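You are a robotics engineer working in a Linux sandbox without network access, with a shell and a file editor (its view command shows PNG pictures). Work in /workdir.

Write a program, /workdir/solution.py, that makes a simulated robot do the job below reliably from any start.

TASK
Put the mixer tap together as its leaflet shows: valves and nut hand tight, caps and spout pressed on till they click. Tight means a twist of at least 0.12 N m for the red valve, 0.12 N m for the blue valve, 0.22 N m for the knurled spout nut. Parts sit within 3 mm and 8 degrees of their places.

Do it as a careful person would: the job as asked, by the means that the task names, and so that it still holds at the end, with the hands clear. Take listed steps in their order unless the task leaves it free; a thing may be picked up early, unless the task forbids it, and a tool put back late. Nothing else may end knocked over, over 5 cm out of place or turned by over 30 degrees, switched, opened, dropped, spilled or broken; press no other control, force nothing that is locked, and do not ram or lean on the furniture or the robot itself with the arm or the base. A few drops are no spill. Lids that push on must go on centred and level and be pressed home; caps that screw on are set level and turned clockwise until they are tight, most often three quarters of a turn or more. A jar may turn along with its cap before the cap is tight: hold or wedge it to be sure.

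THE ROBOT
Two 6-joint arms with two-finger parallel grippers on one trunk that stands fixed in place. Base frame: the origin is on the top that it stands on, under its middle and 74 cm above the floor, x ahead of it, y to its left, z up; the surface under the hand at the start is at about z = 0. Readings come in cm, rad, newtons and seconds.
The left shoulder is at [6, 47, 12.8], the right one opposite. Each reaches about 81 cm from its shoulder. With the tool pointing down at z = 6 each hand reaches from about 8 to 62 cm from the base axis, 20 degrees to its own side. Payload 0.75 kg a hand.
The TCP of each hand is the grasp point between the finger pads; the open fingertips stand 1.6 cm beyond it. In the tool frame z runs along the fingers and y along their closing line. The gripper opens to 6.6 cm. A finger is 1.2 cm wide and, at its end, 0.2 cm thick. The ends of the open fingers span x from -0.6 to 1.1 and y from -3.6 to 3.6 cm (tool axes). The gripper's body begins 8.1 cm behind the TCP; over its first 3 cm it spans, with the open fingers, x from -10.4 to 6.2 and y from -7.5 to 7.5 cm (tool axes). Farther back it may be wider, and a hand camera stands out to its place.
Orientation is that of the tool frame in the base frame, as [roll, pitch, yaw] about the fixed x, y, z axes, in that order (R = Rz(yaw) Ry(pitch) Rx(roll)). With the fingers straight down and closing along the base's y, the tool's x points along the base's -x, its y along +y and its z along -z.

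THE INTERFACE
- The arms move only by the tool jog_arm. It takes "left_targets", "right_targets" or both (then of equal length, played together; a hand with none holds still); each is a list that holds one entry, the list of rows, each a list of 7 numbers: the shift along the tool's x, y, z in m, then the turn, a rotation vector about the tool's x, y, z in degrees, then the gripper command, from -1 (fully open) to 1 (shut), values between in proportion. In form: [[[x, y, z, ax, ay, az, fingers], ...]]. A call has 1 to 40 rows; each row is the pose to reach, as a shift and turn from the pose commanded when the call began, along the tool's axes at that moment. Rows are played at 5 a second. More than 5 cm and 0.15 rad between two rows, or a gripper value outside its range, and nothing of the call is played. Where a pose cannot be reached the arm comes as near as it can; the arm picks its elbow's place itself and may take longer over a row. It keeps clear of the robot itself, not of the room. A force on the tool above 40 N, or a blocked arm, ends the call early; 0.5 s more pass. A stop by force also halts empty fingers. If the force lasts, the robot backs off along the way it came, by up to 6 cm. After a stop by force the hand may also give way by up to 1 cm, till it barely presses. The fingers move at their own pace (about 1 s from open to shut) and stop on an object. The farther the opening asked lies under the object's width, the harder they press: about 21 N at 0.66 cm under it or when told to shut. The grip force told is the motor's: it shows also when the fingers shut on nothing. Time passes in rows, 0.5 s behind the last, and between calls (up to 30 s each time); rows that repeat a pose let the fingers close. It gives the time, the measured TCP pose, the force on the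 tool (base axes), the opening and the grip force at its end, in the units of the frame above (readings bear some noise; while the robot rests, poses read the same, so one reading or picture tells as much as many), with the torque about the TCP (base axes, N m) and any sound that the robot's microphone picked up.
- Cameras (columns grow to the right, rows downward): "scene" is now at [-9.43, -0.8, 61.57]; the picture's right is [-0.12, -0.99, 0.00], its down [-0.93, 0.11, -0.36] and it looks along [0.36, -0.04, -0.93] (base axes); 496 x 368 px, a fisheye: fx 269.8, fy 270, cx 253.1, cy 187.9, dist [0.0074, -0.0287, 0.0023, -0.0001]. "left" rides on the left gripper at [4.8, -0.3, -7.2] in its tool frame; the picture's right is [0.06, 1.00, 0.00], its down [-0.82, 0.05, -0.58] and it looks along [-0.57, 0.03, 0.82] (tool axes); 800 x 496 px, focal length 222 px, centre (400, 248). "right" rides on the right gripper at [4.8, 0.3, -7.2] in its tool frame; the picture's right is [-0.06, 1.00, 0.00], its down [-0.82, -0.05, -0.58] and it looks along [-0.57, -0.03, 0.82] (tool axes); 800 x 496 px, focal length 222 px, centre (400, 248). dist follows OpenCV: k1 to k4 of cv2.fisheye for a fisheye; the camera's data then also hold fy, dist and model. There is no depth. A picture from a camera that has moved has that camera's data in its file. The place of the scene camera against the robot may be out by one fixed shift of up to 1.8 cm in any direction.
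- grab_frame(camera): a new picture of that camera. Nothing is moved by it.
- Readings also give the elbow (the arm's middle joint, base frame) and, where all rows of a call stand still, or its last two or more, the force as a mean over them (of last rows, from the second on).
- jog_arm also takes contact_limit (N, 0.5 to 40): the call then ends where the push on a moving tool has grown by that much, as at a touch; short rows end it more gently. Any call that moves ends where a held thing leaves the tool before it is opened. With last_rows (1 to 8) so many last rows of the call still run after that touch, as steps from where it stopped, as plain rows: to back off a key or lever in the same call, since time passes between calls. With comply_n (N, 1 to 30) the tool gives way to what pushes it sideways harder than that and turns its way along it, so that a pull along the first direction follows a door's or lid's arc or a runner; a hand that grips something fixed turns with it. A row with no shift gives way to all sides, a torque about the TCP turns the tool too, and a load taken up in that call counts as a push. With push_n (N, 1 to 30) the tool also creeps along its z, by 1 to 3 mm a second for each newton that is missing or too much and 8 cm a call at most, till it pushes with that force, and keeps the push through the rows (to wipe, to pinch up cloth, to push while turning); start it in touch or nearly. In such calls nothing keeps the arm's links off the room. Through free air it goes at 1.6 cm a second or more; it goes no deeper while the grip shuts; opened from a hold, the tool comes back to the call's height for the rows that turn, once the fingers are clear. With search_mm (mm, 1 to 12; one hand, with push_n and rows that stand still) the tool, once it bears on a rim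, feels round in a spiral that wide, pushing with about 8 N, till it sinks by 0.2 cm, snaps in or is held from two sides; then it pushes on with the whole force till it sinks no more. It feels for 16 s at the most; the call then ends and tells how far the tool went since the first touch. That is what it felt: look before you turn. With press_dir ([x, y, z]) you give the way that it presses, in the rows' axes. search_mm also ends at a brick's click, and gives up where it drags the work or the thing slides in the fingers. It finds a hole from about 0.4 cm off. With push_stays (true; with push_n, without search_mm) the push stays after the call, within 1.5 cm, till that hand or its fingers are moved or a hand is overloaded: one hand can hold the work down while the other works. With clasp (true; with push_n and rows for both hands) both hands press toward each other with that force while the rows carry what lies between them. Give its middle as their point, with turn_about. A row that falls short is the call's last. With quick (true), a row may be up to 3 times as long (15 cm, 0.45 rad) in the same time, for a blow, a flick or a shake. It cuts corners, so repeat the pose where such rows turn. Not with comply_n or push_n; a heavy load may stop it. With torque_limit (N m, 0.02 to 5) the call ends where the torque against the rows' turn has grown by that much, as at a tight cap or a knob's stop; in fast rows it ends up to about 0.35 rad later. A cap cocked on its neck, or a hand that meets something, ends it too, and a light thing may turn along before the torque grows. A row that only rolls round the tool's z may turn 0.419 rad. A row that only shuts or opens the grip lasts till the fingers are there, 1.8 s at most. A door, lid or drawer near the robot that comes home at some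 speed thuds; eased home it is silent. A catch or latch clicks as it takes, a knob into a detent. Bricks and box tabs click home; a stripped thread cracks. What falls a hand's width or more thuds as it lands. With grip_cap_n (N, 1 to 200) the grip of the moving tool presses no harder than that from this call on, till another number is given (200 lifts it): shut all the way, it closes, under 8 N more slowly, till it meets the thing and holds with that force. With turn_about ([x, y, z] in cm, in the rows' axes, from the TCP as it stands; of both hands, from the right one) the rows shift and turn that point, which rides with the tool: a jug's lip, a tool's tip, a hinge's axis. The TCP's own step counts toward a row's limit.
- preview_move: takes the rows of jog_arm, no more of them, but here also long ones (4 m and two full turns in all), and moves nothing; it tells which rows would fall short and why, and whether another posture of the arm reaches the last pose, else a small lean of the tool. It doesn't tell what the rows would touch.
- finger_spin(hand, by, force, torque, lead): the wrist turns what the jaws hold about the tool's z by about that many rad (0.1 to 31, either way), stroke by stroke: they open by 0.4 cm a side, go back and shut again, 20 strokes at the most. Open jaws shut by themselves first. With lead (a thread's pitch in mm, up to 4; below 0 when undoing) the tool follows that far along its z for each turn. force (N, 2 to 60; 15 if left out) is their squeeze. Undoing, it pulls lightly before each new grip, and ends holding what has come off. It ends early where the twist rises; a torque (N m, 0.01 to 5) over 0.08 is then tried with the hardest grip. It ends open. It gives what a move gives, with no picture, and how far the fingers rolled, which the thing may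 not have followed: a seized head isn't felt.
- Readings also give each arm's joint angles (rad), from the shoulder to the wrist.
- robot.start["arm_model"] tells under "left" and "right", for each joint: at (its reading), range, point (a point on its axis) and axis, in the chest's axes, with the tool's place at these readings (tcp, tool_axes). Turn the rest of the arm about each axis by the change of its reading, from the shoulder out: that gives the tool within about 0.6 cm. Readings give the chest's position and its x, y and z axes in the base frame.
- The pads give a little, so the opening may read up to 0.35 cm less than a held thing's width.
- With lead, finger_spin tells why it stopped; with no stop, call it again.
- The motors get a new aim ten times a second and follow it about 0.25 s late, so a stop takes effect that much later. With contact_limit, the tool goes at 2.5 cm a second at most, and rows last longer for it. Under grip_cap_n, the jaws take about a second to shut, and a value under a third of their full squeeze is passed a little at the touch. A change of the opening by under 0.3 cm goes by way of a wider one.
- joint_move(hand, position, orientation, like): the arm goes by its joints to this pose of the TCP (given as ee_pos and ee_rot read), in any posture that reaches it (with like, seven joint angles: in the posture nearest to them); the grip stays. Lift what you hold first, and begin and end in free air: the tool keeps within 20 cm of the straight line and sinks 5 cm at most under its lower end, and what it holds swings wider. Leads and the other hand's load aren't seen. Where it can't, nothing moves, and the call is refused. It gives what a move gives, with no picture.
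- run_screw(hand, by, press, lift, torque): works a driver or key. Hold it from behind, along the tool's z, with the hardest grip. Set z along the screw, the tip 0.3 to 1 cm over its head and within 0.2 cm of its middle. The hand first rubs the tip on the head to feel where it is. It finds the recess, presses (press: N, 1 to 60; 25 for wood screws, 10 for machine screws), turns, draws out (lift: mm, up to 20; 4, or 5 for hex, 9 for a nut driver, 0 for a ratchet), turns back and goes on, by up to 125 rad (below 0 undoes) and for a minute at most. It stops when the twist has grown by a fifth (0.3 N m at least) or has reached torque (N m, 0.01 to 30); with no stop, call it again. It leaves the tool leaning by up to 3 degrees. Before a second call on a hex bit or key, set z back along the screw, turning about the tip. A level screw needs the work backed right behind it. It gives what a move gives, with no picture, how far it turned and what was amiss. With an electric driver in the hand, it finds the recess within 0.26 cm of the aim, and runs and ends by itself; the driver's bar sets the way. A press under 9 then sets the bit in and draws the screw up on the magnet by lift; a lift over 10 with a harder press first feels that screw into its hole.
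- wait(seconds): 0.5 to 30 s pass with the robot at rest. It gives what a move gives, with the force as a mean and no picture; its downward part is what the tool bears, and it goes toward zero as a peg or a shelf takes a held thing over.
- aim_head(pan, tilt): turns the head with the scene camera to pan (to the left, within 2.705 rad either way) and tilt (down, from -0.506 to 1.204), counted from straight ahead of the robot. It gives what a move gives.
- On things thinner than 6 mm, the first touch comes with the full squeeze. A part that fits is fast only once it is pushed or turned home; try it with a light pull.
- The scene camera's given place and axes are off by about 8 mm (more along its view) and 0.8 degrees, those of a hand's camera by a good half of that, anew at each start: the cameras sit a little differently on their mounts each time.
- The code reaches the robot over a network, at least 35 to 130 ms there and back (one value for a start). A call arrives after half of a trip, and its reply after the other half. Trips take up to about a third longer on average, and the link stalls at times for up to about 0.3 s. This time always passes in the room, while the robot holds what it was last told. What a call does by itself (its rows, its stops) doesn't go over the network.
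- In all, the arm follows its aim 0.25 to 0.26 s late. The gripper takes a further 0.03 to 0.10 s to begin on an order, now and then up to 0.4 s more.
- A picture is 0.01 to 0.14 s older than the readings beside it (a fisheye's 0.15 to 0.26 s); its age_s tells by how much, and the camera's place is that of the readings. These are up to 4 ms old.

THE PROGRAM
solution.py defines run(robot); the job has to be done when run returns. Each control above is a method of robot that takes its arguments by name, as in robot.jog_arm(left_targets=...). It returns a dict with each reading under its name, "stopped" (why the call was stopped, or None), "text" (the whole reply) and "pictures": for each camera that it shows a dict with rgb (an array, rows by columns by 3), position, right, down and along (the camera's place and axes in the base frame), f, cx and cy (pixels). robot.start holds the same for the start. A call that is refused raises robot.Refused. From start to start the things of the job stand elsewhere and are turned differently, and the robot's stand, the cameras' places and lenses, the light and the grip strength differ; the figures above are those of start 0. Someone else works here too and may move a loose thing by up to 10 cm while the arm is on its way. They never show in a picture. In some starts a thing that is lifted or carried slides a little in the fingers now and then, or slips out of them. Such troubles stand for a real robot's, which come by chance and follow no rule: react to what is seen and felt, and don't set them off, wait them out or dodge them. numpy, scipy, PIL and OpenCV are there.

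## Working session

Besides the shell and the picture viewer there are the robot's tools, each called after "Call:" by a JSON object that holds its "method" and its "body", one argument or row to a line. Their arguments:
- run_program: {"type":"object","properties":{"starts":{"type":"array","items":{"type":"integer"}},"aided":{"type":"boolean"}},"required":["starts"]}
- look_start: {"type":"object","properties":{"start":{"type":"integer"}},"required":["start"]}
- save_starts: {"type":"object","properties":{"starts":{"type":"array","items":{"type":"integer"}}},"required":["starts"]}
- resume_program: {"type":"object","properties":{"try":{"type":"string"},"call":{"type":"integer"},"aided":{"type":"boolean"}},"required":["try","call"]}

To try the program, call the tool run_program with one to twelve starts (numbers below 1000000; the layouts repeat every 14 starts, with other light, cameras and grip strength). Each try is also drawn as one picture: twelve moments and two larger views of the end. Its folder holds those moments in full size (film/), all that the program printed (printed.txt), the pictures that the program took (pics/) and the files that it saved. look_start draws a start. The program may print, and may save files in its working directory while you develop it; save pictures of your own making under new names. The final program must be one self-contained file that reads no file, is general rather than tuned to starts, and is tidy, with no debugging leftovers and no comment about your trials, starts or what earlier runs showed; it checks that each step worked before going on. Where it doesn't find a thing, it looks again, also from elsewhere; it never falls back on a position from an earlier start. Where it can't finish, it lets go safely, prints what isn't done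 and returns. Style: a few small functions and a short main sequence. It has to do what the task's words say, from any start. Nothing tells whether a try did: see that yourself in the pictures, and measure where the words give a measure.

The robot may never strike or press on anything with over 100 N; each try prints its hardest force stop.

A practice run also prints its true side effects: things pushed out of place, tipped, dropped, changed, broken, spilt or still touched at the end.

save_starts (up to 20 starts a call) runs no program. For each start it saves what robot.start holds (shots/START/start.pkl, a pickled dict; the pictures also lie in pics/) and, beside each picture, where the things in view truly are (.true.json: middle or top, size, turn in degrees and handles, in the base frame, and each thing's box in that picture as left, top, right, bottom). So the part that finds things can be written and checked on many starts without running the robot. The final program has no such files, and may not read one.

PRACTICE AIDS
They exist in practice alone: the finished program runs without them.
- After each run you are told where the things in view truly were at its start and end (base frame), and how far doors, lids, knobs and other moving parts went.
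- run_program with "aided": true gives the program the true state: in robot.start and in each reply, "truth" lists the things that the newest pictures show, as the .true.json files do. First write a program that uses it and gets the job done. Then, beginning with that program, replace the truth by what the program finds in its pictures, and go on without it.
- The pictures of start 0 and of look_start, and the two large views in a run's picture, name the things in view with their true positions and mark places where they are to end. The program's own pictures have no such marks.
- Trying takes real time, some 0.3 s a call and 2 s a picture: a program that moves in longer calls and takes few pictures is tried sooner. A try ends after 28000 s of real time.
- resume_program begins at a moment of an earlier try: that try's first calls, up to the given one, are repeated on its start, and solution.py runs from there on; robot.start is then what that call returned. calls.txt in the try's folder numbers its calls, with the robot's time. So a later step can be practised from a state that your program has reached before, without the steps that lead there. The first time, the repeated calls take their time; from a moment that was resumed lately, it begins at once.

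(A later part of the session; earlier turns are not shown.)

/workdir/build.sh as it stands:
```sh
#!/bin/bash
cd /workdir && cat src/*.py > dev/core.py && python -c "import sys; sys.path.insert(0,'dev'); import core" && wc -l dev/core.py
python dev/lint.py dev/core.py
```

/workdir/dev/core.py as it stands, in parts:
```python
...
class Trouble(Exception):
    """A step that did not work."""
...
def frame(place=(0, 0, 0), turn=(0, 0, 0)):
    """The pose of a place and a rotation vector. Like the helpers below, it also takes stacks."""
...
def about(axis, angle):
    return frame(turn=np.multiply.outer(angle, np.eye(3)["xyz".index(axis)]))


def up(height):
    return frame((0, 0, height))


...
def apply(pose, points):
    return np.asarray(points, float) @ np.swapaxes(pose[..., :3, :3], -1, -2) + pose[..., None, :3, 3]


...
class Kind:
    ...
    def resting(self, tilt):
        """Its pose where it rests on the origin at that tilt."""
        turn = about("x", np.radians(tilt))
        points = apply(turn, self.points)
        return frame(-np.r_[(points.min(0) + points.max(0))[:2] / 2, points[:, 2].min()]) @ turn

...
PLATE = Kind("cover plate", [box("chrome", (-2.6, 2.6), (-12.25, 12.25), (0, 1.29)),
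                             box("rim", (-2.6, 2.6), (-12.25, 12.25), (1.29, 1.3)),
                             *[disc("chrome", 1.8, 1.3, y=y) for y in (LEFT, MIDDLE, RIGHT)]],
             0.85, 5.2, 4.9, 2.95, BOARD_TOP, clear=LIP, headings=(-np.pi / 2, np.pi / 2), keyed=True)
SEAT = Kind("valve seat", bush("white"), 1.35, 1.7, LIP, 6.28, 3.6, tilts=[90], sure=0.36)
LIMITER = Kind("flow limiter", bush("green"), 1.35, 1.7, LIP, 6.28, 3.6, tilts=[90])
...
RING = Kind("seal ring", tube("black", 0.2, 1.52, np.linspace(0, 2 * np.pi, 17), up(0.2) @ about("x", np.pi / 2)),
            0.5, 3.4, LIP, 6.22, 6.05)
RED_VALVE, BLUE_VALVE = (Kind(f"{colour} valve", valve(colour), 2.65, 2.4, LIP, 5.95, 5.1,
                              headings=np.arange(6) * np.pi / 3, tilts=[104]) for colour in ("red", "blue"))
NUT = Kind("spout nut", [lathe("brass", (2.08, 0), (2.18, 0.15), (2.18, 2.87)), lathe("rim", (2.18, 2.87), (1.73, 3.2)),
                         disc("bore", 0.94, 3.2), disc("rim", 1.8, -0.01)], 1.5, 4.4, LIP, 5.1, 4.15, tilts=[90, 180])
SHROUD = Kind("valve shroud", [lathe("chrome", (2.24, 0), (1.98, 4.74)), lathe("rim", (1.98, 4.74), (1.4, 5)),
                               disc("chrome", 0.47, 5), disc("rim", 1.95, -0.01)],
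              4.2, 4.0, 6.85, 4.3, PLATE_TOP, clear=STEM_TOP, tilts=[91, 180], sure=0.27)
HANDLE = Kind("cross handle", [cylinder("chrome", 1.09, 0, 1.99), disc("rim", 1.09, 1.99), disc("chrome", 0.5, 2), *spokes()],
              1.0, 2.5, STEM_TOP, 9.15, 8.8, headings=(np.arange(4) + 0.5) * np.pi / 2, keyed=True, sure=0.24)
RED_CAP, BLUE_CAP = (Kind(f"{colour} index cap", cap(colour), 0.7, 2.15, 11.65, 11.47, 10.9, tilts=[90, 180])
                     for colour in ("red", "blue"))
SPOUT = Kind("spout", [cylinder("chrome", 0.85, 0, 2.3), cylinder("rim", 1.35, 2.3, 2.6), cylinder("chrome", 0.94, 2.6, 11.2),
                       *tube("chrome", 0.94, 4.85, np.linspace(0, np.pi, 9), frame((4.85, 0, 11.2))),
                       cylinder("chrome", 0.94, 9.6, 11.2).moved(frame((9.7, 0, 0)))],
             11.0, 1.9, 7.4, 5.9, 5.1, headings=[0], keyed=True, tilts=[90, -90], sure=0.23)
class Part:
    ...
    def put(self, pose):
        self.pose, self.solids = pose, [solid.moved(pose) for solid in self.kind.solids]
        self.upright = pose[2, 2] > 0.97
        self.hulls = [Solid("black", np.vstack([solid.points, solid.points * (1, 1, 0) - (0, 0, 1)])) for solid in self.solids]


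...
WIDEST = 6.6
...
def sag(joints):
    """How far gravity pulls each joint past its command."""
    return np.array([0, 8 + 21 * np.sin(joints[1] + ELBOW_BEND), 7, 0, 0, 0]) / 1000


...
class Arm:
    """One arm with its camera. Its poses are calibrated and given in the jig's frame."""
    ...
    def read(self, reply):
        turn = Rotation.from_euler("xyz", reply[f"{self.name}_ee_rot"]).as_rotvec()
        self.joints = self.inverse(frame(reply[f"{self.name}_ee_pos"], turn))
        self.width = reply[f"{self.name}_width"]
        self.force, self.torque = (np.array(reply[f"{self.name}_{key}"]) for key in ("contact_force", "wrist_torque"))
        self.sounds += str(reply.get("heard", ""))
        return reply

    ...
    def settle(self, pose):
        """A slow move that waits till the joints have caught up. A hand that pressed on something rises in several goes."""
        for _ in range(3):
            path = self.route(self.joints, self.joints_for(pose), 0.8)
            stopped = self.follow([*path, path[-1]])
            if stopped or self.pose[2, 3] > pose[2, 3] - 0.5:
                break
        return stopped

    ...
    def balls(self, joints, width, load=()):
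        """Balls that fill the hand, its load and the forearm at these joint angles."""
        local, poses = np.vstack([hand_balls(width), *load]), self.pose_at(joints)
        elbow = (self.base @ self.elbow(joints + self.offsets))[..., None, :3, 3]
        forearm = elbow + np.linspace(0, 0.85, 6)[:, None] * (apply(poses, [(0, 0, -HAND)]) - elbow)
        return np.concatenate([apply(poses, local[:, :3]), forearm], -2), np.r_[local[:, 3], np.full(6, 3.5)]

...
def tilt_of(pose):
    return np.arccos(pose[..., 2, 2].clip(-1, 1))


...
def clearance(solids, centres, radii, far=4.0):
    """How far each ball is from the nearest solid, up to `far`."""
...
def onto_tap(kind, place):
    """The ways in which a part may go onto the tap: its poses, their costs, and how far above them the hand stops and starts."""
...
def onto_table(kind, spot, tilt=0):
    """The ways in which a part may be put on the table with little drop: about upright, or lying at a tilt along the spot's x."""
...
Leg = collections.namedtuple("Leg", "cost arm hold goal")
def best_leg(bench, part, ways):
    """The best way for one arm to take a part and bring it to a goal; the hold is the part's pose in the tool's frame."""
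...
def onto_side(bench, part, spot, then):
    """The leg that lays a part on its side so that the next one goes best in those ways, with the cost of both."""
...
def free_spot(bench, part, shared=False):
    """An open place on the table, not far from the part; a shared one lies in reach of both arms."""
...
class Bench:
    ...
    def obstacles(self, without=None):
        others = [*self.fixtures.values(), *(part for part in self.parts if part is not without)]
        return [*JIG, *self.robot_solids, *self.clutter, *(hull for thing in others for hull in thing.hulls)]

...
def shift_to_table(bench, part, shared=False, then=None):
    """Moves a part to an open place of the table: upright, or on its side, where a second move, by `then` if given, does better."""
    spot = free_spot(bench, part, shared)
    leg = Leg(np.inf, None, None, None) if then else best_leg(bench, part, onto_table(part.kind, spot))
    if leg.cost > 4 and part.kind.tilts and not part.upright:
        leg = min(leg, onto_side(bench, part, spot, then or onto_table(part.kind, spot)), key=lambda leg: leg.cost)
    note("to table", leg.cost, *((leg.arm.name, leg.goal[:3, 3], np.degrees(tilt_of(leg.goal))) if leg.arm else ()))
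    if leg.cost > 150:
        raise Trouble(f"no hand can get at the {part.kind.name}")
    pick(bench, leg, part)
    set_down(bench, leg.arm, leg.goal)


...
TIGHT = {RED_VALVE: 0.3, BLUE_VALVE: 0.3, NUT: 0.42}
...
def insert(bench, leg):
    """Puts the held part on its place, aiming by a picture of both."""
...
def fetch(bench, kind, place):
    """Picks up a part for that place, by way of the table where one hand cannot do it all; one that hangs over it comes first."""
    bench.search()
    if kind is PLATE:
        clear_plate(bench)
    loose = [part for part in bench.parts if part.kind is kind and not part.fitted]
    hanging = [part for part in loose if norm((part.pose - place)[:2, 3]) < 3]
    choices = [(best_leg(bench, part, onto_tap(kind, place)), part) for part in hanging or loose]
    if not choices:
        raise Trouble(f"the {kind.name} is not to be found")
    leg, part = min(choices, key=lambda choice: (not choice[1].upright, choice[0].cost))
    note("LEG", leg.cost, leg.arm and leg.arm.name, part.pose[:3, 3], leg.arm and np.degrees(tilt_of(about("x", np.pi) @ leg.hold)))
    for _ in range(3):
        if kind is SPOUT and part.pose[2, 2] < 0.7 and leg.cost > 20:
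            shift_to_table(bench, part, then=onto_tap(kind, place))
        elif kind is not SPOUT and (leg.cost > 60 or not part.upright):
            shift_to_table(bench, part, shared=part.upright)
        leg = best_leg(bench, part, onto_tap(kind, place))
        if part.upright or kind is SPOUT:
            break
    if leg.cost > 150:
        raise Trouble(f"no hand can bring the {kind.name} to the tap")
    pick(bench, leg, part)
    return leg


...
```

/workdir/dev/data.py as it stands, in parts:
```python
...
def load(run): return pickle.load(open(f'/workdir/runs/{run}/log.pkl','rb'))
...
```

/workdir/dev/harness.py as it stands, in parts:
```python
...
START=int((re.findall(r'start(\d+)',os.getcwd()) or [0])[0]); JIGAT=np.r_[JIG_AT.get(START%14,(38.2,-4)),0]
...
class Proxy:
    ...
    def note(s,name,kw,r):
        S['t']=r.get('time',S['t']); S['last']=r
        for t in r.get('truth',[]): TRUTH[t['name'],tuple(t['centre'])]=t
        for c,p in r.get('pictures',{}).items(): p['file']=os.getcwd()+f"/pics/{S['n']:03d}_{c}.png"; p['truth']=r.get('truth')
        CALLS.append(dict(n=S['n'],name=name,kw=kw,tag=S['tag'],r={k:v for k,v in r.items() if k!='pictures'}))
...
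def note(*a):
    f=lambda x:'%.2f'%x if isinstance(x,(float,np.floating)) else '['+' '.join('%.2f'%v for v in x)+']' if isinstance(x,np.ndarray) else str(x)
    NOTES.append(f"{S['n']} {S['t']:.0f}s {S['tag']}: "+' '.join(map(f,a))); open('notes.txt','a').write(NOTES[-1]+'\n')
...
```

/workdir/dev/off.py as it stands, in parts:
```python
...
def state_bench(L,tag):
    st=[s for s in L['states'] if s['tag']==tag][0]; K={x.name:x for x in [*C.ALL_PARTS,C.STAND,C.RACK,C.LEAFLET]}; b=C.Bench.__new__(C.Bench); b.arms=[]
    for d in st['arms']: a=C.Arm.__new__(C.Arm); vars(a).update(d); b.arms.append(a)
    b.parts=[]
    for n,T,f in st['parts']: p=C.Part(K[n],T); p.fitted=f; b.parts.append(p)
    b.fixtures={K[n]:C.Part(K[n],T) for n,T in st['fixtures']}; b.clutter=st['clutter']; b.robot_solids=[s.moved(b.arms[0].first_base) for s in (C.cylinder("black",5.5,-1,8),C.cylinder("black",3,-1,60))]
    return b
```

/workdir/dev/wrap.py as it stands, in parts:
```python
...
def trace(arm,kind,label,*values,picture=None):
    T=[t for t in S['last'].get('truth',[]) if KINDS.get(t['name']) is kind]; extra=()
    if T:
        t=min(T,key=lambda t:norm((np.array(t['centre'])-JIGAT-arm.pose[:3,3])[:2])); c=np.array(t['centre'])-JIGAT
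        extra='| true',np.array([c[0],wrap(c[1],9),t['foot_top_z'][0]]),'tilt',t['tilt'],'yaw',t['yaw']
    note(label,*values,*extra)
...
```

```bash
cd /workdir/dev; export OMP_NUM_THREADS=1 OPENBLAS_NUM_THREADS=1; python - <<'E'
from edit import sub
s=open('/workdir/src/80_assembly.py').read()
a=s.index('    for _ in range(3):\n        if kind is SPOUT and part.pose'); b=s.index('    if leg.cost > 150:\n        raise Trouble(f"no hand can bring')
s=s[:a]+'''    if kind is SPOUT and part.pose[2, 2] < 0.7 and leg.cost > 20:
        shift_to_table(bench, part, then=ways)
    for _ in range(3):
        if kind is not SPOUT and not part.upright:
            shift_to_table(bench, part)
    if kind is not SPOUT and best_leg(bench, part, ways).cost > 60:
        shift_to_table(bench, part, shared=True)
    leg = best_leg(bench, part, ways)
    if leg.cost > 150 or not (part.upright or kind is SPOUT):
'''+s[b+len('    if leg.cost > 150:\n'):]
s=s.replace('''    choices = [(best_leg(bench, part, onto_tap(kind, place)), part) for part in hanging or loose]''','''    ways = onto_tap(kind, place)
    choices = [(best_leg(bench, part, ways), part) for part in hanging or loose]''')
open('/workdir/src/80_assembly.py','w').write(s)
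E
cd ..; ./build.sh; cd dev; cat > offr.py <<'E'
"""offline: plans for fallen parts"""
from off import *
from core import *
C.note=lambda *a:None
rng=np.random.default_rng(0)
def show(l): return '%s%.1f tilt%.0f z%.1f'%(l.arm.name[0],l.cost,np.degrees(tilt_of(l.goal)),apply(l.goal,kind.points)[:,2].min()) if l.arm else 'none'
for run,tag,kind,tilts in [('021_start42','nut+0',NUT,(180,90)),('021_start45','valve+9',RED_VALVE,(104,104)),('021_start45','shroud-9',SHROUD,(180,91)),('021_start52','cap-9',BLUE_CAP,(180,90)),('021_start52','seat-9',SEAT,(90,)),('021_start42','spout+0',SPOUT,(90,-90,90)),('021_start45','spout+0',SPOUT,(90,-90,-90)),('021_start52','spout+0',SPOUT,(90,-90))]:
    L=load(run); b=state_bench(L,tag); part=[p for p in b.parts if p.kind is kind and not p.fitted][0]
    for a in b.arms: a.failures=[]
    for tilt in tilts:
        while True:
            pose=frame((rng.uniform(-25,10),rng.uniform(-35,25),0))@about('z',rng.uniform(0,7))@kind.resting(tilt)
            if clearance(b.obstacles(part),apply(pose,kind.balls[:,:3]),0.).min()>1: break
        part.put(pose); out=[]; t0=time.time(); ways=onto_tap(kind,frame((0,0,kind.seat))@about('z',np.pi*(kind is SPOUT)))
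        for _ in range(3):
            then=ways if kind is SPOUT else None
            if kind is SPOUT:
                l=best_leg(b,part,ways); out.append('tap '+show(l)+(' hand %.0f'%np.degrees(tilt_of(about('x',np.pi)@l.hold)) if l.arm else ''))
                if l.cost<20 or _: break
            spot=free_spot(b,part); leg=Leg(np.inf,None,None,None) if then else best_leg(b,part,onto_table(kind,spot)); s=show(leg)
            if leg.cost>4: leg=min(leg,onto_side(b,part,spot,then or onto_table(kind,spot)),key=lambda l:l.cost); s+=' / '+show(leg)
            out.append(s)
            if not leg.arm or tilt_of(leg.goal)<.8: break
            part.put(up(-apply(leg.goal,kind.points)[:,2].min())@leg.goal)
        print(kind.name,tilt,pose[:2,3].round(),' -> '.join(out),'%.0fs'%(time.time()-t0),flush=True)
E
timeout 550 python offr.py
```

```text
1633 dev/core.py
spout nut 180 [-24.  14.] l21.1 tilt58 z3.9 / l2.8 tilt90 z0.0 -> l1.5 tilt8 z0.0 11s
spout nut 90 [  6. -32.] r6.0 tilt38 z0.4 / r1.5 tilt90 z0.0 -> r1.4 tilt12 z0.0 10s
red valve 104 [-17.  14.] l2.7 tilt2 z-0.0 1s
red valve 104 [-15.  -7.] r2.2 tilt6 z-0.0 1s
valve shroud 180 [-21.   5.] l19.8 tilt58 z3.3 / l2.7 tilt90 z0.0 -> l1.2 tilt4 z-0.0 13s
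valve shroud 91 [12.  6.] l39.3 tilt5 z0.0 / l39.3 tilt5 z0.0 10s
blue index cap 180 [-8. 18.] l24.1 tilt58 z5.4 / l3.1 tilt90 z0.0 -> l1.5 tilt4 z0.0 11s
blue index cap 90 [-13.  -1.] r2.7 tilt16 z0.0 1s
valve seat 90 [-22.  15.] l8.3 tilt46 z0.0 / r2.3 tilt90 z0.0 -> l1.6 tilt12 z0.0 11s
spout 90 [-24.  24.] tap r1.6 tilt0 z5.1 hand 56 0s
spout -90 [-9. 26.] tap l1.1 tilt0 z5.1 hand 56 0s
spout 90 [-24.  32.] tap r1.7 tilt0 z5.1 hand 46 0s
spout 90 [-30.  16.] tap r2.5 tilt0 z5.1 hand 56 0s
spout -90 [-23.   6.] tap l1.3 tilt0 z5.1 hand 56 0s
spout -90 [-24. -23.] tap l70.8 tilt0 z5.1 hand 46 -> none / r1.5 tilt90 z0.0 -> tap l1.3 tilt0 z5.1 hand 56 4s
spout 90 [-19. -21.] tap r1.1 tilt0 z5.1 hand 56 0s
spout -90 [-17.  22.] tap l7.9 tilt0 z5.1 hand 60 0s
```

```bash
cd /workdir/dev; cat > stress.py <<'E'
"""dev only: like wrap, but lets parts fall in mid-carry to practise the recovery"""
import wrap
from wrap import *
import wrap as W
CHANCE={PLATE:.3,SEAT:.35,LIMITER:.4,RING:.15,RED_VALVE:.4,BLUE_VALVE:.4,NUT:.8,SHROUD:.45,HANDLE:.35,RED_CAP:.4,BLUE_CAP:.4,SPOUT:1.}
rng=np.random.default_rng(START); ARM=dict(on=False)
_jog=C.Arm.jog
def jog(s,twists,**o):
    if ARM['on'] and s.part and len(twists)>=9 and not o:
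        ARM['on']=False; n=int(rng.integers(7,min(len(twists),13)+1)); kind=s.part.kind
        rows=[[*row[:3]/100,*np.degrees(row[3:]),1 if i<n-3 else max(1-2*(kind.width+1.5)/WIDEST,-1)] for i,row in enumerate(np.array(twists,float)[:n])]
        s.read(s.robot.jog_arm(**{f"{s.name}_targets":[np.array(rows).tolist()]})); s.command=s.joints-sag(s.joints); s.dropped=True
        trace(s,kind,'DROP',kind.name,s.pose[:3,3]); raise Trouble('practice drop')
    return _jog(s,twists,**o)
C.Arm.jog=jog
_step=C.do_step; FAILED=[]
def do_step(bench,kind,y):
    if any(y==y2 and (k in TIGHT or (k is HANDLE and kind is not SHROUD)) for k,y2 in FAILED): return
    ARM['on']=rng.random()<CHANCE[kind]
    try: _step(bench,kind,y)
    except Trouble as t: print('FAILED',t); note('FAILED',t); FAILED.append((kind,y))
    ARM['on']=False
C.do_step=do_step
def run(robot):
    C.print=lambda *a:None if 'Trying' in a[0] else print(*a)
    W.run(robot)
E
sed -i 's/^import wrap$//' stress.py; cd ..; cat > solution.py <<'E'
import sys; sys.path.insert(0,'/workdir/dev')
from stress import run
E
cp solution.py dev/stress_solution.py; python -c "import solution"; rm -rf tmp/src022; cp -r src tmp/src022
```

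```text
(no output)
```

Call:
{"method": "run_program", "body": {
  "starts": [54,55,56,57,58,59,60,61,62,63,64,65],
  "aided": true
}}

```text
start 54: the program ran to its end; ended at 1823 s after 1116 calls; force stops 0; side effects: none; picture: runs/022_start54/film.png
truly, at the start (base frame, cm): cover plate middle [25.5, -5.2, 0.7], turned -94.0 degrees; seal ring middle [46.8, 27.8, 1.7], turned -79.0 degrees; valve seat middle [46.3, 1.6, 0.7], turned 98.0 degrees; seal ring middle [47.1, 20.3, 1.7], turned -95.0 degrees; flow limiter middle [49.2, -19.0, 0.7], turned -173.0 degrees; seal ring middle [46.8, 14.5, 1.7], turned -94.0 degrees; valve shroud middle [26.3, 16.5, 2.5], turned -163.0 degrees; cross handle middle [20.8, 25.3, 1.0], turned 98.0 degrees; valve shroud middle [13.2, 8.3, 2.5], turned 11.0 degrees; cross handle middle [36.0, 22.1, 1.0], turned -25.0 degrees; red valve middle [18.2, 1.8, 3.3], turned 73.0 degrees; red index cap middle [33.2, -39.1, 0.6], turned 117.0 degrees; blue valve middle [41.2, -36.4, 3.3], turned -131.0 degrees; blue index cap middle [25.2, -45.3, 0.6], turned -46.0 degrees; knurled spout nut middle [11.9, -12.1, 1.6], turned -85.0 degrees; swan neck spout middle [47.9, -26.5, 9.1], turned 90.0 degrees
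truly, at the end (base frame, cm): cover plate middle [38.2, -4.1, 3.1], turned -90.0 degrees; valve shroud middle [38.2, -13.0, 6.3], turned 150.0 degrees; cross handle middle [38.2, 5.0, 9.8], turned -1.0 degrees; valve shroud middle [38.1, 5.0, 6.3], turned -33.0 degrees; cross handle middle [38.2, -13.0, 9.8], turned -89.0 degrees; red index cap middle [38.2, 5.0, 11.5], turned 17.0 degrees; blue index cap middle [38.2, -13.0, 11.5], turned -2.0 degrees; knurled spout nut middle [38.2, -4.0, 5.7], turned 159.0 degrees; swan neck spout middle [33.1, -3.5, 13.5], turned -95.0 degrees; short peg middle [25.2, 49.4, 4.4], turned -90.0 degrees; short peg middle [30.2, 49.4, 4.4], turned -90.0 degrees; peg tip middle [25.2, 36.5, 1.0], turned -90.0 degrees; peg tip middle [25.2, 42.5, 1.0], turned -90.0 degrees; short peg middle [35.2, 49.4, 4.4], turned -90.0 degrees; short peg middle [25.2, 54.2, 4.4], turned -90.0 degrees; long peg middle [40.2, 49.4, 6.7], turned -90.0 degrees
The tap is put together.

start 55: the program ran to its end; ended at 1948 s after 1140 calls; force stops 0; side effects: dd tip1 was pushed out of place; picture: runs/022_start55/film.png
truly, at the start (base frame, cm): cover plate middle [14.5, -6.0, 0.7], turned 66.0 degrees; valve seat middle [50.5, 6.3, 0.7], turned -34.0 degrees; seal ring middle [46.9, 26.6, 1.7], turned -89.0 degrees; valve seat middle [30.4, -14.5, 0.7], turned 68.0 degrees; seal ring middle [47.2, 19.7, 1.7], turned -92.0 degrees; flow limiter middle [39.8, 17.2, 0.7], turned 89.0 degrees; seal ring middle [47.3, 14.2, 1.7], turned -93.0 degrees; valve shroud middle [31.6, 21.2, 2.5], turned 13.0 degrees; cross handle middle [20.7, 22.9, 1.0], turned -144.0 degrees; valve shroud middle [27.9, 2.1, 2.5], turned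 23.0 degrees; cross handle middle [16.9, 12.3, 1.0], turned 106.0 degrees; red valve middle [21.3, -29.2, 3.3], turned 166.0 degrees; red index cap middle [18.5, -20.9, 0.6], turned -98.0 degrees; blue valve middle [36.1, -36.6, 3.3], turned 28.0 degrees; blue index cap middle [16.3, -36.1, 0.6], turned 172.0 degrees; knurled spout nut middle [9.1, -30.8, 1.6], turned 64.0 degrees
truly, at the end (base frame, cm): cover plate middle [38.2, -4.1, 3.1], turned 90.0 degrees; flow limiter middle [38.2, -4.0, 4.3], turned 67.0 degrees; valve shroud middle [38.3, -13.0, 6.3], turned -93.0 degrees; cross handle middle [20.6, 22.9, 1.0], turned -140.0 degrees; valve shroud middle [38.1, 5.0, 6.3], turned 120.0 degrees; cross handle middle [38.1, 5.0, 9.8], turned 2.0 degrees; red index cap middle [38.2, 5.0, 11.5], turned 96.0 degrees; blue valve middle [38.2, -13.0, 8.4], turned 105.0 degrees; blue index cap middle [16.3, -36.1, 0.6], turned 172.0 degrees; knurled spout nut middle [38.2, -4.0, 5.7], turned 42.0 degrees; swan neck spout middle [40.9, -6.8, 5.0], turned -95.0 degrees; short peg middle [25.2, 49.4, 4.4], turned -90.0 degrees; short peg middle [30.2, 49.4, 4.4], turned -90.0 degrees; peg tip middle [25.9, 43.2, 1.0], turned -94.0 degrees; short peg middle [35.2, 49.4, 4.4], turned -90.0 degrees; short peg middle [25.2, 54.2, 4.4], turned -90.0 degrees
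FAILED the cross handle could not be fitted
Letting go: a place is out of the left arm's reach.
FAILED the spout could not be fitted
The tap is put together.

start 56: the program ran to its end; ended at 2265 s after 1353 calls; force stops 0; side effects: none; picture: runs/022_start56/film.png
truly, at the start (base frame, cm): cover plate middle [5.1, -15.7, 0.7], turned -164.0 degrees; valve seat middle [20.8, -32.0, 0.7], turned -116.0 degrees; seal ring middle [42.8, 27.4, 1.7], turned -94.0 degrees; valve seat middle [19.4, -5.2, 0.7], turned -65.0 degrees; seal ring middle [42.6, 22.2, 1.7], turned -95.0 degrees; flow limiter middle [23.1, 6.5, 0.7], turned 135.0 degrees; seal ring middle [42.2, 14.8, 1.7], turned -90.0 degrees; valve shroud middle [5.0, 23.1, 2.5], turned -180.0 degrees; cross handle middle [27.5, 26.6, 1.0], turned 172.0 degrees; valve shroud middle [27.3, 18.2, 2.5], turned -65.0 degrees; cross handle middle [44.6, -1.9, 1.0], turned 100.0 degrees; red valve middle [11.2, -3.1, 3.3], turned -10.0 degrees; red index cap middle [0.3, -29.4, 0.6], turned -83.0 degrees; blue valve middle [49.5, -16.4, 3.3], turned 79.0 degrees; blue index cap middle [13.0, -26.8, 0.6], turned -113.0 degrees; knurled spout nut middle [40.2, -34.2, 1.6], turned -13.0 degrees
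truly, at the end (base frame, cm): cover plate middle [33.1, -4.1, 3.1], turned -90.0 degrees; valve shroud middle [33.2, 5.1, 6.3], turned -105.0 degrees; cross handle middle [33.2, 5.0, 9.8], turned 89.0 degrees; valve shroud middle [33.2, -13.0, 6.3], turned 160.0 degrees; cross handle middle [33.2, -13.0, 9.8], turned 89.0 degrees; red index cap middle [33.2, 5.0, 11.5], turned 58.0 degrees; blue index cap middle [33.2, -13.0, 11.5], turned -79.0 degrees; knurled spout nut middle [33.2, -4.0, 5.7], turned 84.0 degrees; swan neck spout middle [48.9, -25.9, 6.6], turned 101.0 degrees; short peg middle [25.2, 49.4, 4.4], turned -90.0 degrees; long peg middle [35.2, 49.4, 6.7], turned -90.0 degrees; cutlery pot middle [34.2, 39.5, 4.3], turned -90.0 degrees; short peg middle [20.2, 49.4, 4.4], turned -90.0 degrees; short peg middle [30.2, 49.4, 4.4], turned -90.0 degrees; peg tip middle [20.2, 36.5, 1.0], turned -90.0 degrees; peg tip middle [20.2, 42.5, 1.0], turned -90.0 degrees
FAILED the spout could not be fitted
The tap is put together.

start 57: the program ran to its end; ended at 1635 s after 1034 calls; force stops 0; side effects: none; picture: runs/022_start57/film.png
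truly, at the start (base frame, cm): cover plate middle [16.2, -14.2, 0.7], turned 162.0 degrees; valve seat middle [53.2, 6.8, 0.7], turned 165.0 degrees; seal ring middle [47.2, 27.2, 1.7], turned -90.0 degrees; valve seat middle [62.4, 30.3, 0.7], turned 131.0 degrees; seal ring middle [47.2, 21.0, 1.7], turned -90.0 degrees; flow limiter middle [47.3, 3.0, 0.7], turned 166.0 degrees; seal ring middle [47.2, 14.8, 1.7], turned -90.0 degrees; valve shroud middle [25.4, 21.1, 2.5], turned 59.0 degrees; cross handle middle [26.2, 9.3, 1.0], turned 77.0 degrees; valve shroud middle [38.5, 18.9, 2.5], turned -120.0 degrees; cross handle middle [16.7, 24.6, 1.0], turned -49.0 degrees; red valve middle [11.7, -12.1, 4.6], turned -139.0 degrees; red index cap middle [29.0, -35.8, 0.6], turned -32.0 degrees; blue valve middle [49.2, -1.7, 3.3], turned -108.0 degrees; blue index cap middle [47.5, -13.4, 0.6], turned -92.0 degrees; knurled spout nut middle [40.1, -40.9, 1.6], turned -4.0 degrees
truly, at the end (base frame, cm): cover plate middle [38.2, -4.1, 3.1], turned -90.0 degrees; valve shroud middle [38.2, 5.1, 6.3], turned 134.0 degrees; cross handle middle [38.2, -13.0, 9.8], turned 90.0 degrees; valve shroud middle [38.1, -13.1, 6.3], turned -134.0 degrees; cross handle middle [38.1, 5.0, 9.8], turned -91.0 degrees; red index cap middle [38.2, 5.0, 11.5], turned -92.0 degrees; blue index cap middle [38.2, -13.0, 11.5], turned -123.0 degrees; knurled spout nut middle [38.2, -4.0, 5.7], turned -106.0 degrees; swan neck spout middle [62.1, -42.7, 1.2], turned 70.0 degrees; short peg middle [25.2, 49.4, 4.4], turned -90.0 degrees; short peg middle [30.2, 49.4, 4.4], turned -90.0 degrees; peg tip middle [25.2, 36.5, 1.0], turned -90.0 degrees; peg tip middle [25.2, 42.5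, 1.0], turned -90.0 degrees; short peg middle [35.2, 49.4, 4.4], turned -90.0 degrees; short peg middle [25.2, 54.2, 4.4], turned -90.0 degrees; long peg middle [40.2, 49.4, 6.7], turned -90.0 degrees
FAILED the spout could not be fitted
The tap is put together.

start 58: the program ran to its end; ended at 8104 s after 4582 calls; force stops 0; side effects: none; picture: runs/022_start58/film.png
truly, at the start (base frame, cm): cover plate middle [7.4, -13.3, 0.7], turned 6.0 degrees; valve seat middle [44.8, -23.9, 0.7], turned 150.0 degrees; seal ring middle [42.2, 22.2, 1.7], turned -90.0 degrees; valve seat middle [42.6, -12.9, 0.7], turned 20.0 degrees; seal ring middle [42.2, 14.9, 1.7], turned -89.0 degrees; flow limiter middle [17.1, 3.4, 0.7], turned -96.0 degrees; seal ring middle [42.2, 9.8, 1.7], turned -90.0 degrees; valve shroud middle [24.3, -5.8, 2.5], turned 177.0 degrees; cross handle middle [31.6, 15.9, 1.0], turned 94.0 degrees; valve shroud middle [12.9, 12.2, 2.5], turned -175.0 degrees; cross handle middle [21.2, 15.9, 1.0], turned 39.0 degrees; red valve middle [21.4, -44.6, 3.3], turned -148.0 degrees; red index cap middle [15.4, -22.1, 0.6], turned -174.0 degrees; blue valve middle [43.6, -19.0, 3.3], turned 41.0 degrees; blue index cap middle [18.4, -46.0, 0.6], turned 57.0 degrees; knurled spout nut middle [4.0, -29.9, 1.6], turned 123.0 degrees
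truly, at the end (base frame, cm): cover plate middle [33.3, -9.0, 3.1], turned 90.0 degrees; valve shroud middle [33.2, -18.1, 6.3], turned -43.0 degrees; cross handle middle [33.2, -18.0, 9.8], turned -89.0 degrees; valve shroud middle [33.2, 0.0, 6.3], turned 125.0 degrees; cross handle middle [33.2, 0.0, 9.8], turned 0.0 degrees; red index cap middle [33.2, 0.0, 11.5], turned 171.0 degrees; blue index cap middle [33.2, -18.0, 11.5], turned 163.0 degrees; knurled spout nut middle [33.2, -9.0, 5.7], turned 61.0 degrees; swan neck spout middle [28.1, -9.3, 13.5], turned -87.0 degrees; long peg middle [35.2, 44.4, 6.7], turned -90.0 degrees; short peg middle [25.2, 44.4, 4.4], turned -90.0 degrees; short peg middle [30.2, 44.4, 4.4], turned -90.0 degrees; short peg middle [20.2, 44.4, 4.4], turned -90.0 degrees; long peg middle [35.2, 49.2, 6.7], turned -90.0 degrees; short peg middle [25.2, 49.2, 4.4], turned -90.0 degrees; short peg middle [30.2, 49.2, 4.4], turned -90.0 degrees
FAILED the seal ring could not be fitted
The tap is put together.

start 59: the program ran to its end; ended at 4623 s after 2283 calls; force stops 0; side effects: none; picture: runs/022_start59/film.png
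truly, at the start (base frame, cm): cover plate middle [20.0, -12.6, 0.7], turned 65.0 degrees; valve seat middle [51.3, -0.5, 0.7], turned 178.0 degrees; seal ring middle [46.9, 27.7, 1.7], turned -92.0 degrees; valve seat middle [53.4, 15.3, 0.7], turned 105.0 degrees; seal ring middle [47.0, 22.4, 1.7], turned -90.0 degrees; flow limiter middle [12.9, 8.8, 0.7], turned 61.0 degrees; seal ring middle [47.4, 16.8, 1.7], turned -98.0 degrees; valve shroud middle [28.5, 12.5, 2.5], turned 105.0 degrees; cross handle middle [18.6, 28.1, 1.0], turned 147.0 degrees; valve shroud middle [21.5, 5.0, 2.5], turned -146.0 degrees; cross handle middle [30.1, 23.7, 1.0], turned -76.0 degrees; red valve middle [23.6, -20.9, 3.3], turned -36.0 degrees; red index cap middle [28.7, -44.7, 0.6], turned -164.0 degrees; blue valve middle [17.5, -28.9, 3.3], turned -111.0 degrees; blue index cap middle [49.4, -11.5, 0.6], turned 159.0 degrees; knurled spout nut middle [36.9, -35.6, 1.6], turned 137.0 degrees
truly, at the end (base frame, cm): cover plate middle [38.1, -4.0, 3.1], turned 90.0 degrees; valve shroud middle [38.1, 5.0, 6.3], turned 45.0 degrees; cross handle middle [38.1, 5.0, 9.8], turned 90.0 degrees; valve shroud middle [38.3, -13.0, 6.3], turned -118.0 degrees; cross handle middle [38.2, -13.0, 9.8], turned 91.0 degrees; red index cap middle [38.2, 5.0, 11.5], turned 90.0 degrees; blue index cap middle [38.2, -13.0, 11.5], turned -173.0 degrees; knurled spout nut middle [49.3, -64.0, 1.6], turned -79.0 degrees; swan neck spout middle [47.9, -26.5, 9.1], turned 90.0 degrees; short peg middle [25.2, 49.4, 4.4], turned -90.0 degrees; short peg middle [30.2, 49.4, 4.4], turned -90.0 degrees; peg tip middle [25.2, 36.5, 1.0], turned -90.0 degrees; peg tip middle [25.2, 42.5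, 1.0], turned -90.0 degrees; short peg middle [35.2, 49.4, 4.4], turned -90.0 degrees; short peg middle [25.2, 54.2, 4.4], turned -90.0 degrees; long peg middle [40.2, 49.4, 6.7], turned -90.0 degrees
FAILED the spout nut could not be fitted
The tap is put together.

start 60: the program ran to its end; ended at 1656 s after 984 calls; force stops 0; side effects: none; picture: runs/022_start60/film.png
truly, at the start (base frame, cm): cover plate middle [24.7, 1.1, 0.7], turned -78.0 degrees; valve seat middle [33.3, -20.4, 0.7], turned -112.0 degrees; seal ring middle [47.4, 27.2, 1.7], turned -80.0 degrees; valve seat middle [47.1, -16.9, 0.7], turned -34.0 degrees; seal ring middle [46.9, 21.5, 1.7], turned -86.0 degrees; flow limiter middle [41.7, 23.7, 0.7], turned -55.0 degrees; seal ring middle [46.8, 15.8, 1.7], turned -99.0 degrees; valve shroud middle [15.3, -2.8, 2.5], turned 67.0 degrees; cross handle middle [33.5, 27.2, 1.0], turned 77.0 degrees; valve shroud middle [33.2, 18.7, 2.5], turned 91.0 degrees; cross handle middle [21.0, 19.7, 1.0], turned -98.0 degrees; red valve middle [44.6, -41.2, 3.3], turned 161.0 degrees; blue valve middle [33.9, -36.4, 3.3], turned 9.0 degrees; blue index cap middle [14.9, -35.9, 0.6], turned 38.0 degrees; knurled spout nut middle [12.1, -11.8, 1.6], turned -54.0 degrees; swan neck spout middle [47.9, -26.5, 9.1], turned 90.0 degrees
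truly, at the end (base frame, cm): cover plate middle [38.3, -3.9, 3.1], turned -90.0 degrees; valve shroud middle [38.2, -13.1, 6.3], turned 36.0 degrees; cross handle middle [38.2, -13.0, 9.8], turned -180.0 degrees; valve shroud middle [38.2, 4.9, 6.3], turned 90.0 degrees; cross handle middle [38.2, 5.1, 9.8], turned 178.0 degrees; red index cap middle [38.2, 5.0, 11.5], turned -133.0 degrees; blue index cap middle [38.2, -13.0, 11.5], turned 105.0 degrees; knurled spout nut middle [38.2, -4.0, 5.7], turned -139.0 degrees; swan neck spout middle [65.7, -38.2, 1.2], turned 80.0 degrees; short peg middle [25.2, 49.4, 4.4], turned -90.0 degrees; short peg middle [30.2, 49.4, 4.4], turned -90.0 degrees; peg tip middle [25.2, 36.5, 1.0], turned -90.0 degrees; peg tip middle [25.2, 42.5, 1.0], turned -90.0 degrees; short peg middle [25.2, 54.2, 4.4], turned -90.0 degrees; short peg middle [35.2, 49.4, 4.4], turned -90.0 degrees; short peg middle [30.2, 54.2, 4.4], turned -90.0 degrees
FAILED the spout could not be fitted
The tap is put together.

start 61: the program ran to its end; ended at 4869 s after 2429 calls; force stops 0; side effects: bb yellow collar was pushed out of place; picture: runs/022_start61/film.png
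truly, at the start (base frame, cm): cover plate middle [19.2, 0.8, 0.7], turned -50.0 degrees; valve seat middle [52.7, 16.5, 0.7], turned -39.0 degrees; seal ring middle [47.2, 27.2, 1.7], turned -90.0 degrees; valve seat middle [49.1, 2.8, 0.7], turned -46.0 degrees; seal ring middle [47.2, 20.3, 1.7], turned -91.0 degrees; flow limiter middle [61.2, 26.3, 0.7], turned -139.0 degrees; seal ring middle [47.1, 15.3, 1.7], turned -87.0 degrees; valve shroud middle [27.4, 20.9, 2.5], turned -84.0 degrees; cross handle middle [36.1, 27.6, 1.0], turned 148.0 degrees; valve shroud middle [35.2, 15.5, 2.5], turned 37.0 degrees; cross handle middle [17.1, 17.9, 1.0], turned 135.0 degrees; red valve middle [19.8, -5.8, 3.3], turned 170.0 degrees; red index cap middle [26.4, -42.8, 0.6], turned -32.0 degrees; blue valve middle [45.7, 0.3, 3.3], turned 140.0 degrees; blue index cap middle [22.7, -17.0, 0.6], turned 72.0 degrees; knurled spout nut middle [33.9, -35.7, 1.6], turned -72.0 degrees
truly, at the end (base frame, cm): cover plate middle [38.2, -3.9, 3.1], turned -90.0 degrees; flow limiter middle [38.2, -4.0, 4.3], turned -151.0 degrees; seal ring middle [38.2, -4.0, 6.3], turned 51.0 degrees; valve shroud middle [38.1, 5.0, 6.3], turned -10.0 degrees; cross handle middle [38.2, -13.0, 9.8], turned 0.0 degrees; valve shroud middle [38.2, -13.1, 6.3], turned -60.0 degrees; cross handle middle [38.2, 5.0, 9.8], turned 90.0 degrees; red valve middle [38.2, 5.0, 8.4], turned -45.0 degrees; red index cap middle [38.2, 5.0, 11.5], turned -158.0 degrees; blue valve middle [38.2, -13.0, 8.4], turned 179.0 degrees; blue index cap middle [38.2, -13.0, 11.5], turned 27.0 degrees; knurled spout nut middle [43.6, -65.3, 1.6], turned 82.0 degrees; swan neck spout middle [47.9, -26.5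, 9.1], turned 90.0 degrees; short peg middle [25.2, 49.4, 4.4], turned -90.0 degrees; short peg middle [30.2, 49.4, 4.4], turned -90.0 degrees; peg tip middle [25.2, 36.5, 1.0], turned -90.0 degrees
FAILED the spout nut could not be fitted
The tap is put together.

start 62: the program ran to its end; ended at 1694 s after 1007 calls; force stops 0; side effects: none; picture: runs/022_start62/film.png
truly, at the start (base frame, cm): cover plate middle [9.9, -3.9, 0.7], turned -88.0 degrees; valve seat middle [46.6, -19.9, 0.7], turned 13.0 degrees; seal ring middle [42.2, 27.2, 1.7], turned -90.0 degrees; valve seat middle [49.6, 1.4, 0.7], turned 168.0 degrees; seal ring middle [42.1, 21.4, 1.7], turned -99.0 degrees; flow limiter middle [42.9, 2.8, 0.7], turned -105.0 degrees; seal ring middle [42.2, 14.8, 1.7], turned -90.0 degrees; valve shroud middle [24.5, 23.4, 2.5], turned 26.0 degrees; cross handle middle [13.4, 22.4, 1.0], turned -39.0 degrees; valve shroud middle [18.3, -5.7, 2.5], turned -90.0 degrees; cross handle middle [19.9, 7.4, 1.0], turned 103.0 degrees; red valve middle [22.5, -36.4, 3.3], turned -175.0 degrees; red index cap middle [13.0, -32.5, 0.6], turned 179.0 degrees; blue valve middle [41.7, -4.6, 3.3], turned 100.0 degrees; blue index cap middle [30.8, -33.1, 0.6], turned 29.0 degrees; knurled spout nut middle [42.9, -13.3, 1.6], turned 71.0 degrees
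truly, at the end (base frame, cm): cover plate middle [33.2, -3.9, 3.1], turned 90.0 degrees; valve shroud middle [33.2, -12.9, 6.3], turned -15.0 degrees; cross handle middle [33.2, 5.1, 9.8], turned -91.0 degrees; valve shroud middle [33.3, 5.0, 6.3], turned -90.0 degrees; cross handle middle [33.2, -12.9, 9.8], turned 2.0 degrees; red index cap middle [33.2, 5.0, 11.5], turned 178.0 degrees; blue index cap middle [33.2, -13.0, 11.5], turned -16.0 degrees; knurled spout nut middle [33.2, -4.0, 5.7], turned 61.0 degrees; swan neck spout middle [29.4, -7.5, 13.5], turned -47.0 degrees; short peg middle [25.2, 49.4, 4.4], turned -90.0 degrees; long peg middle [35.2, 49.4, 6.7], turned -90.0 degrees; short peg middle [20.2, 49.4, 4.4], turned -90.0 degrees; short peg middle [30.2, 49.4, 4.4], turned -90.0 degrees; cutlery pot middle [34.2, 39.4, 4.3], turned -90.0 degrees; peg tip middle [20.2, 36.5, 1.0], turned -90.0 degrees; peg tip middle [20.2, 42.5, 1.0], turned -90.0 degrees
The tap is put together.

start 63: the program ran to its end; ended at 2186 s after 1245 calls; force stops 0; side effects: none; picture: runs/022_start63/film.png
truly, at the start (base frame, cm): cover plate middle [14.9, -14.1, 0.7], turned 120.0 degrees; valve seat middle [42.6, -24.4, 0.7], turned -47.0 degrees; seal ring middle [42.2, 22.2, 1.7], turned -90.0 degrees; valve seat middle [42.9, -6.7, 0.7], turned -170.0 degrees; seal ring middle [42.2, 16.0, 1.7], turned -90.0 degrees; flow limiter middle [49.1, -4.9, 0.7], turned 25.0 degrees; seal ring middle [41.8, 10.0, 1.7], turned -86.0 degrees; valve shroud middle [9.0, 6.2, 2.5], turned 121.0 degrees; cross handle middle [19.5, 3.1, 1.0], turned -4.0 degrees; valve shroud middle [33.7, 22.9, 2.5], turned -138.0 degrees; cross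 handle middle [50.0, 28.3, 1.0], turned 118.0 degrees; red valve middle [12.5, -31.3, 3.3], turned 108.0 degrees; red index cap middle [30.0, -37.9, 0.6], turned -18.0 degrees; blue valve middle [18.5, -27.3, 3.3], turned 10.0 degrees; blue index cap middle [7.4, -31.8, 0.6], turned -160.0 degrees; knurled spout nut middle [48.5, -41.8, 1.6], turned 8.0 degrees
truly, at the end (base frame, cm): cover plate middle [33.1, -9.1, 3.1], turned 90.0 degrees; seal ring middle [33.2, -18.0, 6.3], turned 103.0 degrees; valve shroud middle [-5.0, 36.4, 2.2], turned -78.0 degrees; cross handle middle [33.2, 0.0, 9.8], turned -92.0 degrees; valve shroud middle [33.2, 0.1, 6.3], turned 99.0 degrees; cross handle middle [33.2, -18.0, 9.2], turned -88.0 degrees; red index cap middle [33.2, 0.0, 11.5], turned -83.0 degrees; blue valve middle [33.2, -18.0, 8.4], turned -90.0 degrees; blue index cap middle [33.2, -18.0, 11.5], turned 125.0 degrees; knurled spout nut middle [33.2, -9.0, 5.7], turned 79.0 degrees; swan neck spout middle [29.2, -12.2, 13.5], turned -52.0 degrees; long peg middle [35.2, 44.4, 6.7], turned -90.0 degrees; short peg middle [25.2, 44.4, 4.4], turned -90.0 degrees; short peg middle [30.2, 44.4, 4.4], turned -90.0 degrees; short peg middle [20.2, 44.4, 4.4], turned -90.0 degrees; long peg middle [35.2, 49.2, 6.7], turned -90.0 degrees
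FAILED the valve shroud could not be fitted
The tap is put together.

start 64: the program ran to its end; ended at 7181 s after 3982 calls; force stops 5, the hardest at 50 N; side effects: none; picture: runs/022_start64/film.png
truly, at the start (base frame, cm): cover plate middle [14.6, -5.4, 0.7], turned 104.0 degrees; valve seat middle [52.8, 13.2, 0.7], turned 173.0 degrees; seal ring middle [47.3, 27.6, 1.7], turned -96.0 degrees; valve seat middle [25.3, 4.6, 0.7], turned -17.0 degrees; seal ring middle [47.2, 21.0, 1.7], turned -90.0 degrees; flow limiter middle [45.3, -20.9, 0.7], turned -1.0 degrees; seal ring middle [47.3, 14.3, 1.7], turned -81.0 degrees; valve shroud middle [50.3, 4.4, 2.5], turned -2.0 degrees; cross handle middle [22.4, 13.4, 1.0], turned -68.0 degrees; valve shroud middle [62.5, 23.1, 2.5], turned 179.0 degrees; cross handle middle [55.1, 22.4, 1.0], turned 76.0 degrees; red valve middle [15.7, -29.7, 3.3], turned -54.0 degrees; red index cap middle [40.6, -36.6, 0.6], turned -113.0 degrees; blue valve middle [28.3, -31.1, 3.3], turned 76.0 degrees; blue index cap middle [47.6, -15.0, 0.6], turned 135.0 degrees; knurled spout nut middle [33.3, -47.4, 1.6], turned 52.0 degrees
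truly, at the end (base frame, cm): cover plate middle [38.2, -4.1, 3.1], turned 90.0 degrees; valve shroud middle [38.3, -13.1, 6.3], turned 88.0 degrees; cross handle middle [38.2, -13.0, 9.8], turned -179.0 degrees; valve shroud middle [62.5, 23.1, 2.5], turned 179.0 degrees; cross handle middle [55.1, 22.4, 1.0], turned 76.0 degrees; red valve middle [22.5, -24.8, 2.5], turned -80.0 degrees; red index cap middle [40.6, -36.6, 0.6], turned -113.0 degrees; blue index cap middle [38.2, -13.0, 11.5], turned 151.0 degrees; knurled spout nut middle [38.2, -4.0, 5.7], turned -70.0 degrees; swan neck spout middle [41.5, 0.4, 13.5], turned 143.0 degrees; short peg middle [25.2, 49.4, 4.4], turned -90.0 degrees; short peg middle [30.2, 49.4, 4.4], turned -90.0 degrees; peg tip middle [25.2, 36.5, 1.0], turned -90.0 degrees; peg tip middle [25.2, 42.5, 1.0], turned -90.0 degrees; short peg middle [35.2, 49.4, 4.4], turned -90.0 degrees; long peg middle [40.2, 49.4, 6.7], turned -90.0 degrees
FAILED the red valve could not be fitted
FAILED the spout could not be fitted
The tap is put together.

start 65: the program ran to its end; ended at 5338 s after 2690 calls; force stops 5, the hardest at 53 N; side effects: none; picture: runs/022_start65/film.png
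truly, at the start (base frame, cm): cover plate middle [22.8, -12.6, 0.7], turned 95.0 degrees; valve seat middle [43.7, -0.7, 0.7], turned 161.0 degrees; seal ring middle [42.2, 22.2, 1.7], turned -90.0 degrees; valve seat middle [47.7, -13.1, 0.7], turned -150.0 degrees; seal ring middle [42.0, 16.8, 1.7], turned -91.0 degrees; flow limiter middle [48.6, -3.9, 0.7], turned 69.0 degrees; seal ring middle [42.2, 9.8, 1.7], turned -90.0 degrees; valve shroud middle [11.6, -6.4, 2.5], turned 40.0 degrees; cross handle middle [10.8, 22.8, 1.0], turned -49.0 degrees; valve shroud middle [23.5, 20.1, 2.5], turned -176.0 degrees; cross handle middle [24.2, 9.0, 1.0], turned 72.0 degrees; red valve middle [40.4, -38.6, 3.3], turned 28.0 degrees; red index cap middle [1.9, -24.3, 0.6], turned 80.0 degrees; blue valve middle [36.9, -44.1, 3.3], turned 80.0 degrees; blue index cap middle [22.8, -39.5, 0.6], turned 50.0 degrees; knurled spout nut middle [6.1, -15.9, 1.6], turned -119.0 degrees
truly, at the end (base frame, cm): cover plate middle [17.0, -18.0, 2.6], turned -104.0 degrees; seal ring middle [33.1, 0.0, 6.3], turned -151.0 degrees; valve shroud middle [33.2, -18.0, 6.1], turned 9.0 degrees; cross handle middle [10.8, 22.8, 1.0], turned -49.0 degrees; valve shroud middle [23.5, 20.1, 2.5], turned -176.0 degrees; cross handle middle [33.2, -18.0, 9.6], turned -1.0 degrees; red valve middle [11.2, -15.8, 1.1], turned -98.0 degrees; red index cap middle [1.9, -24.3, 0.6], turned 80.0 degrees; blue index cap middle [33.2, -18.0, 11.5], turned 97.0 degrees; knurled spout nut middle [33.2, -9.0, 5.7], turned -119.0 degrees; swan neck spout middle [48.1, -31.4, 6.7], turned 89.0 degrees; long peg middle [35.2, 44.4, 6.7], turned -90.0 degrees; short peg middle [25.2, 44.4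, 4.4], turned -90.0 degrees; short peg middle [30.2, 44.4, 4.4], turned -90.0 degrees; short peg middle [20.2, 44.4, 4.4], turned -90.0 degrees; long peg middle [35.2, 49.2, 6.7], turned -90.0 degrees
FAILED the valve seat could not be fitted
FAILED the red valve could not be fitted
FAILED the spout could not be fitted
The tap is put together.
```

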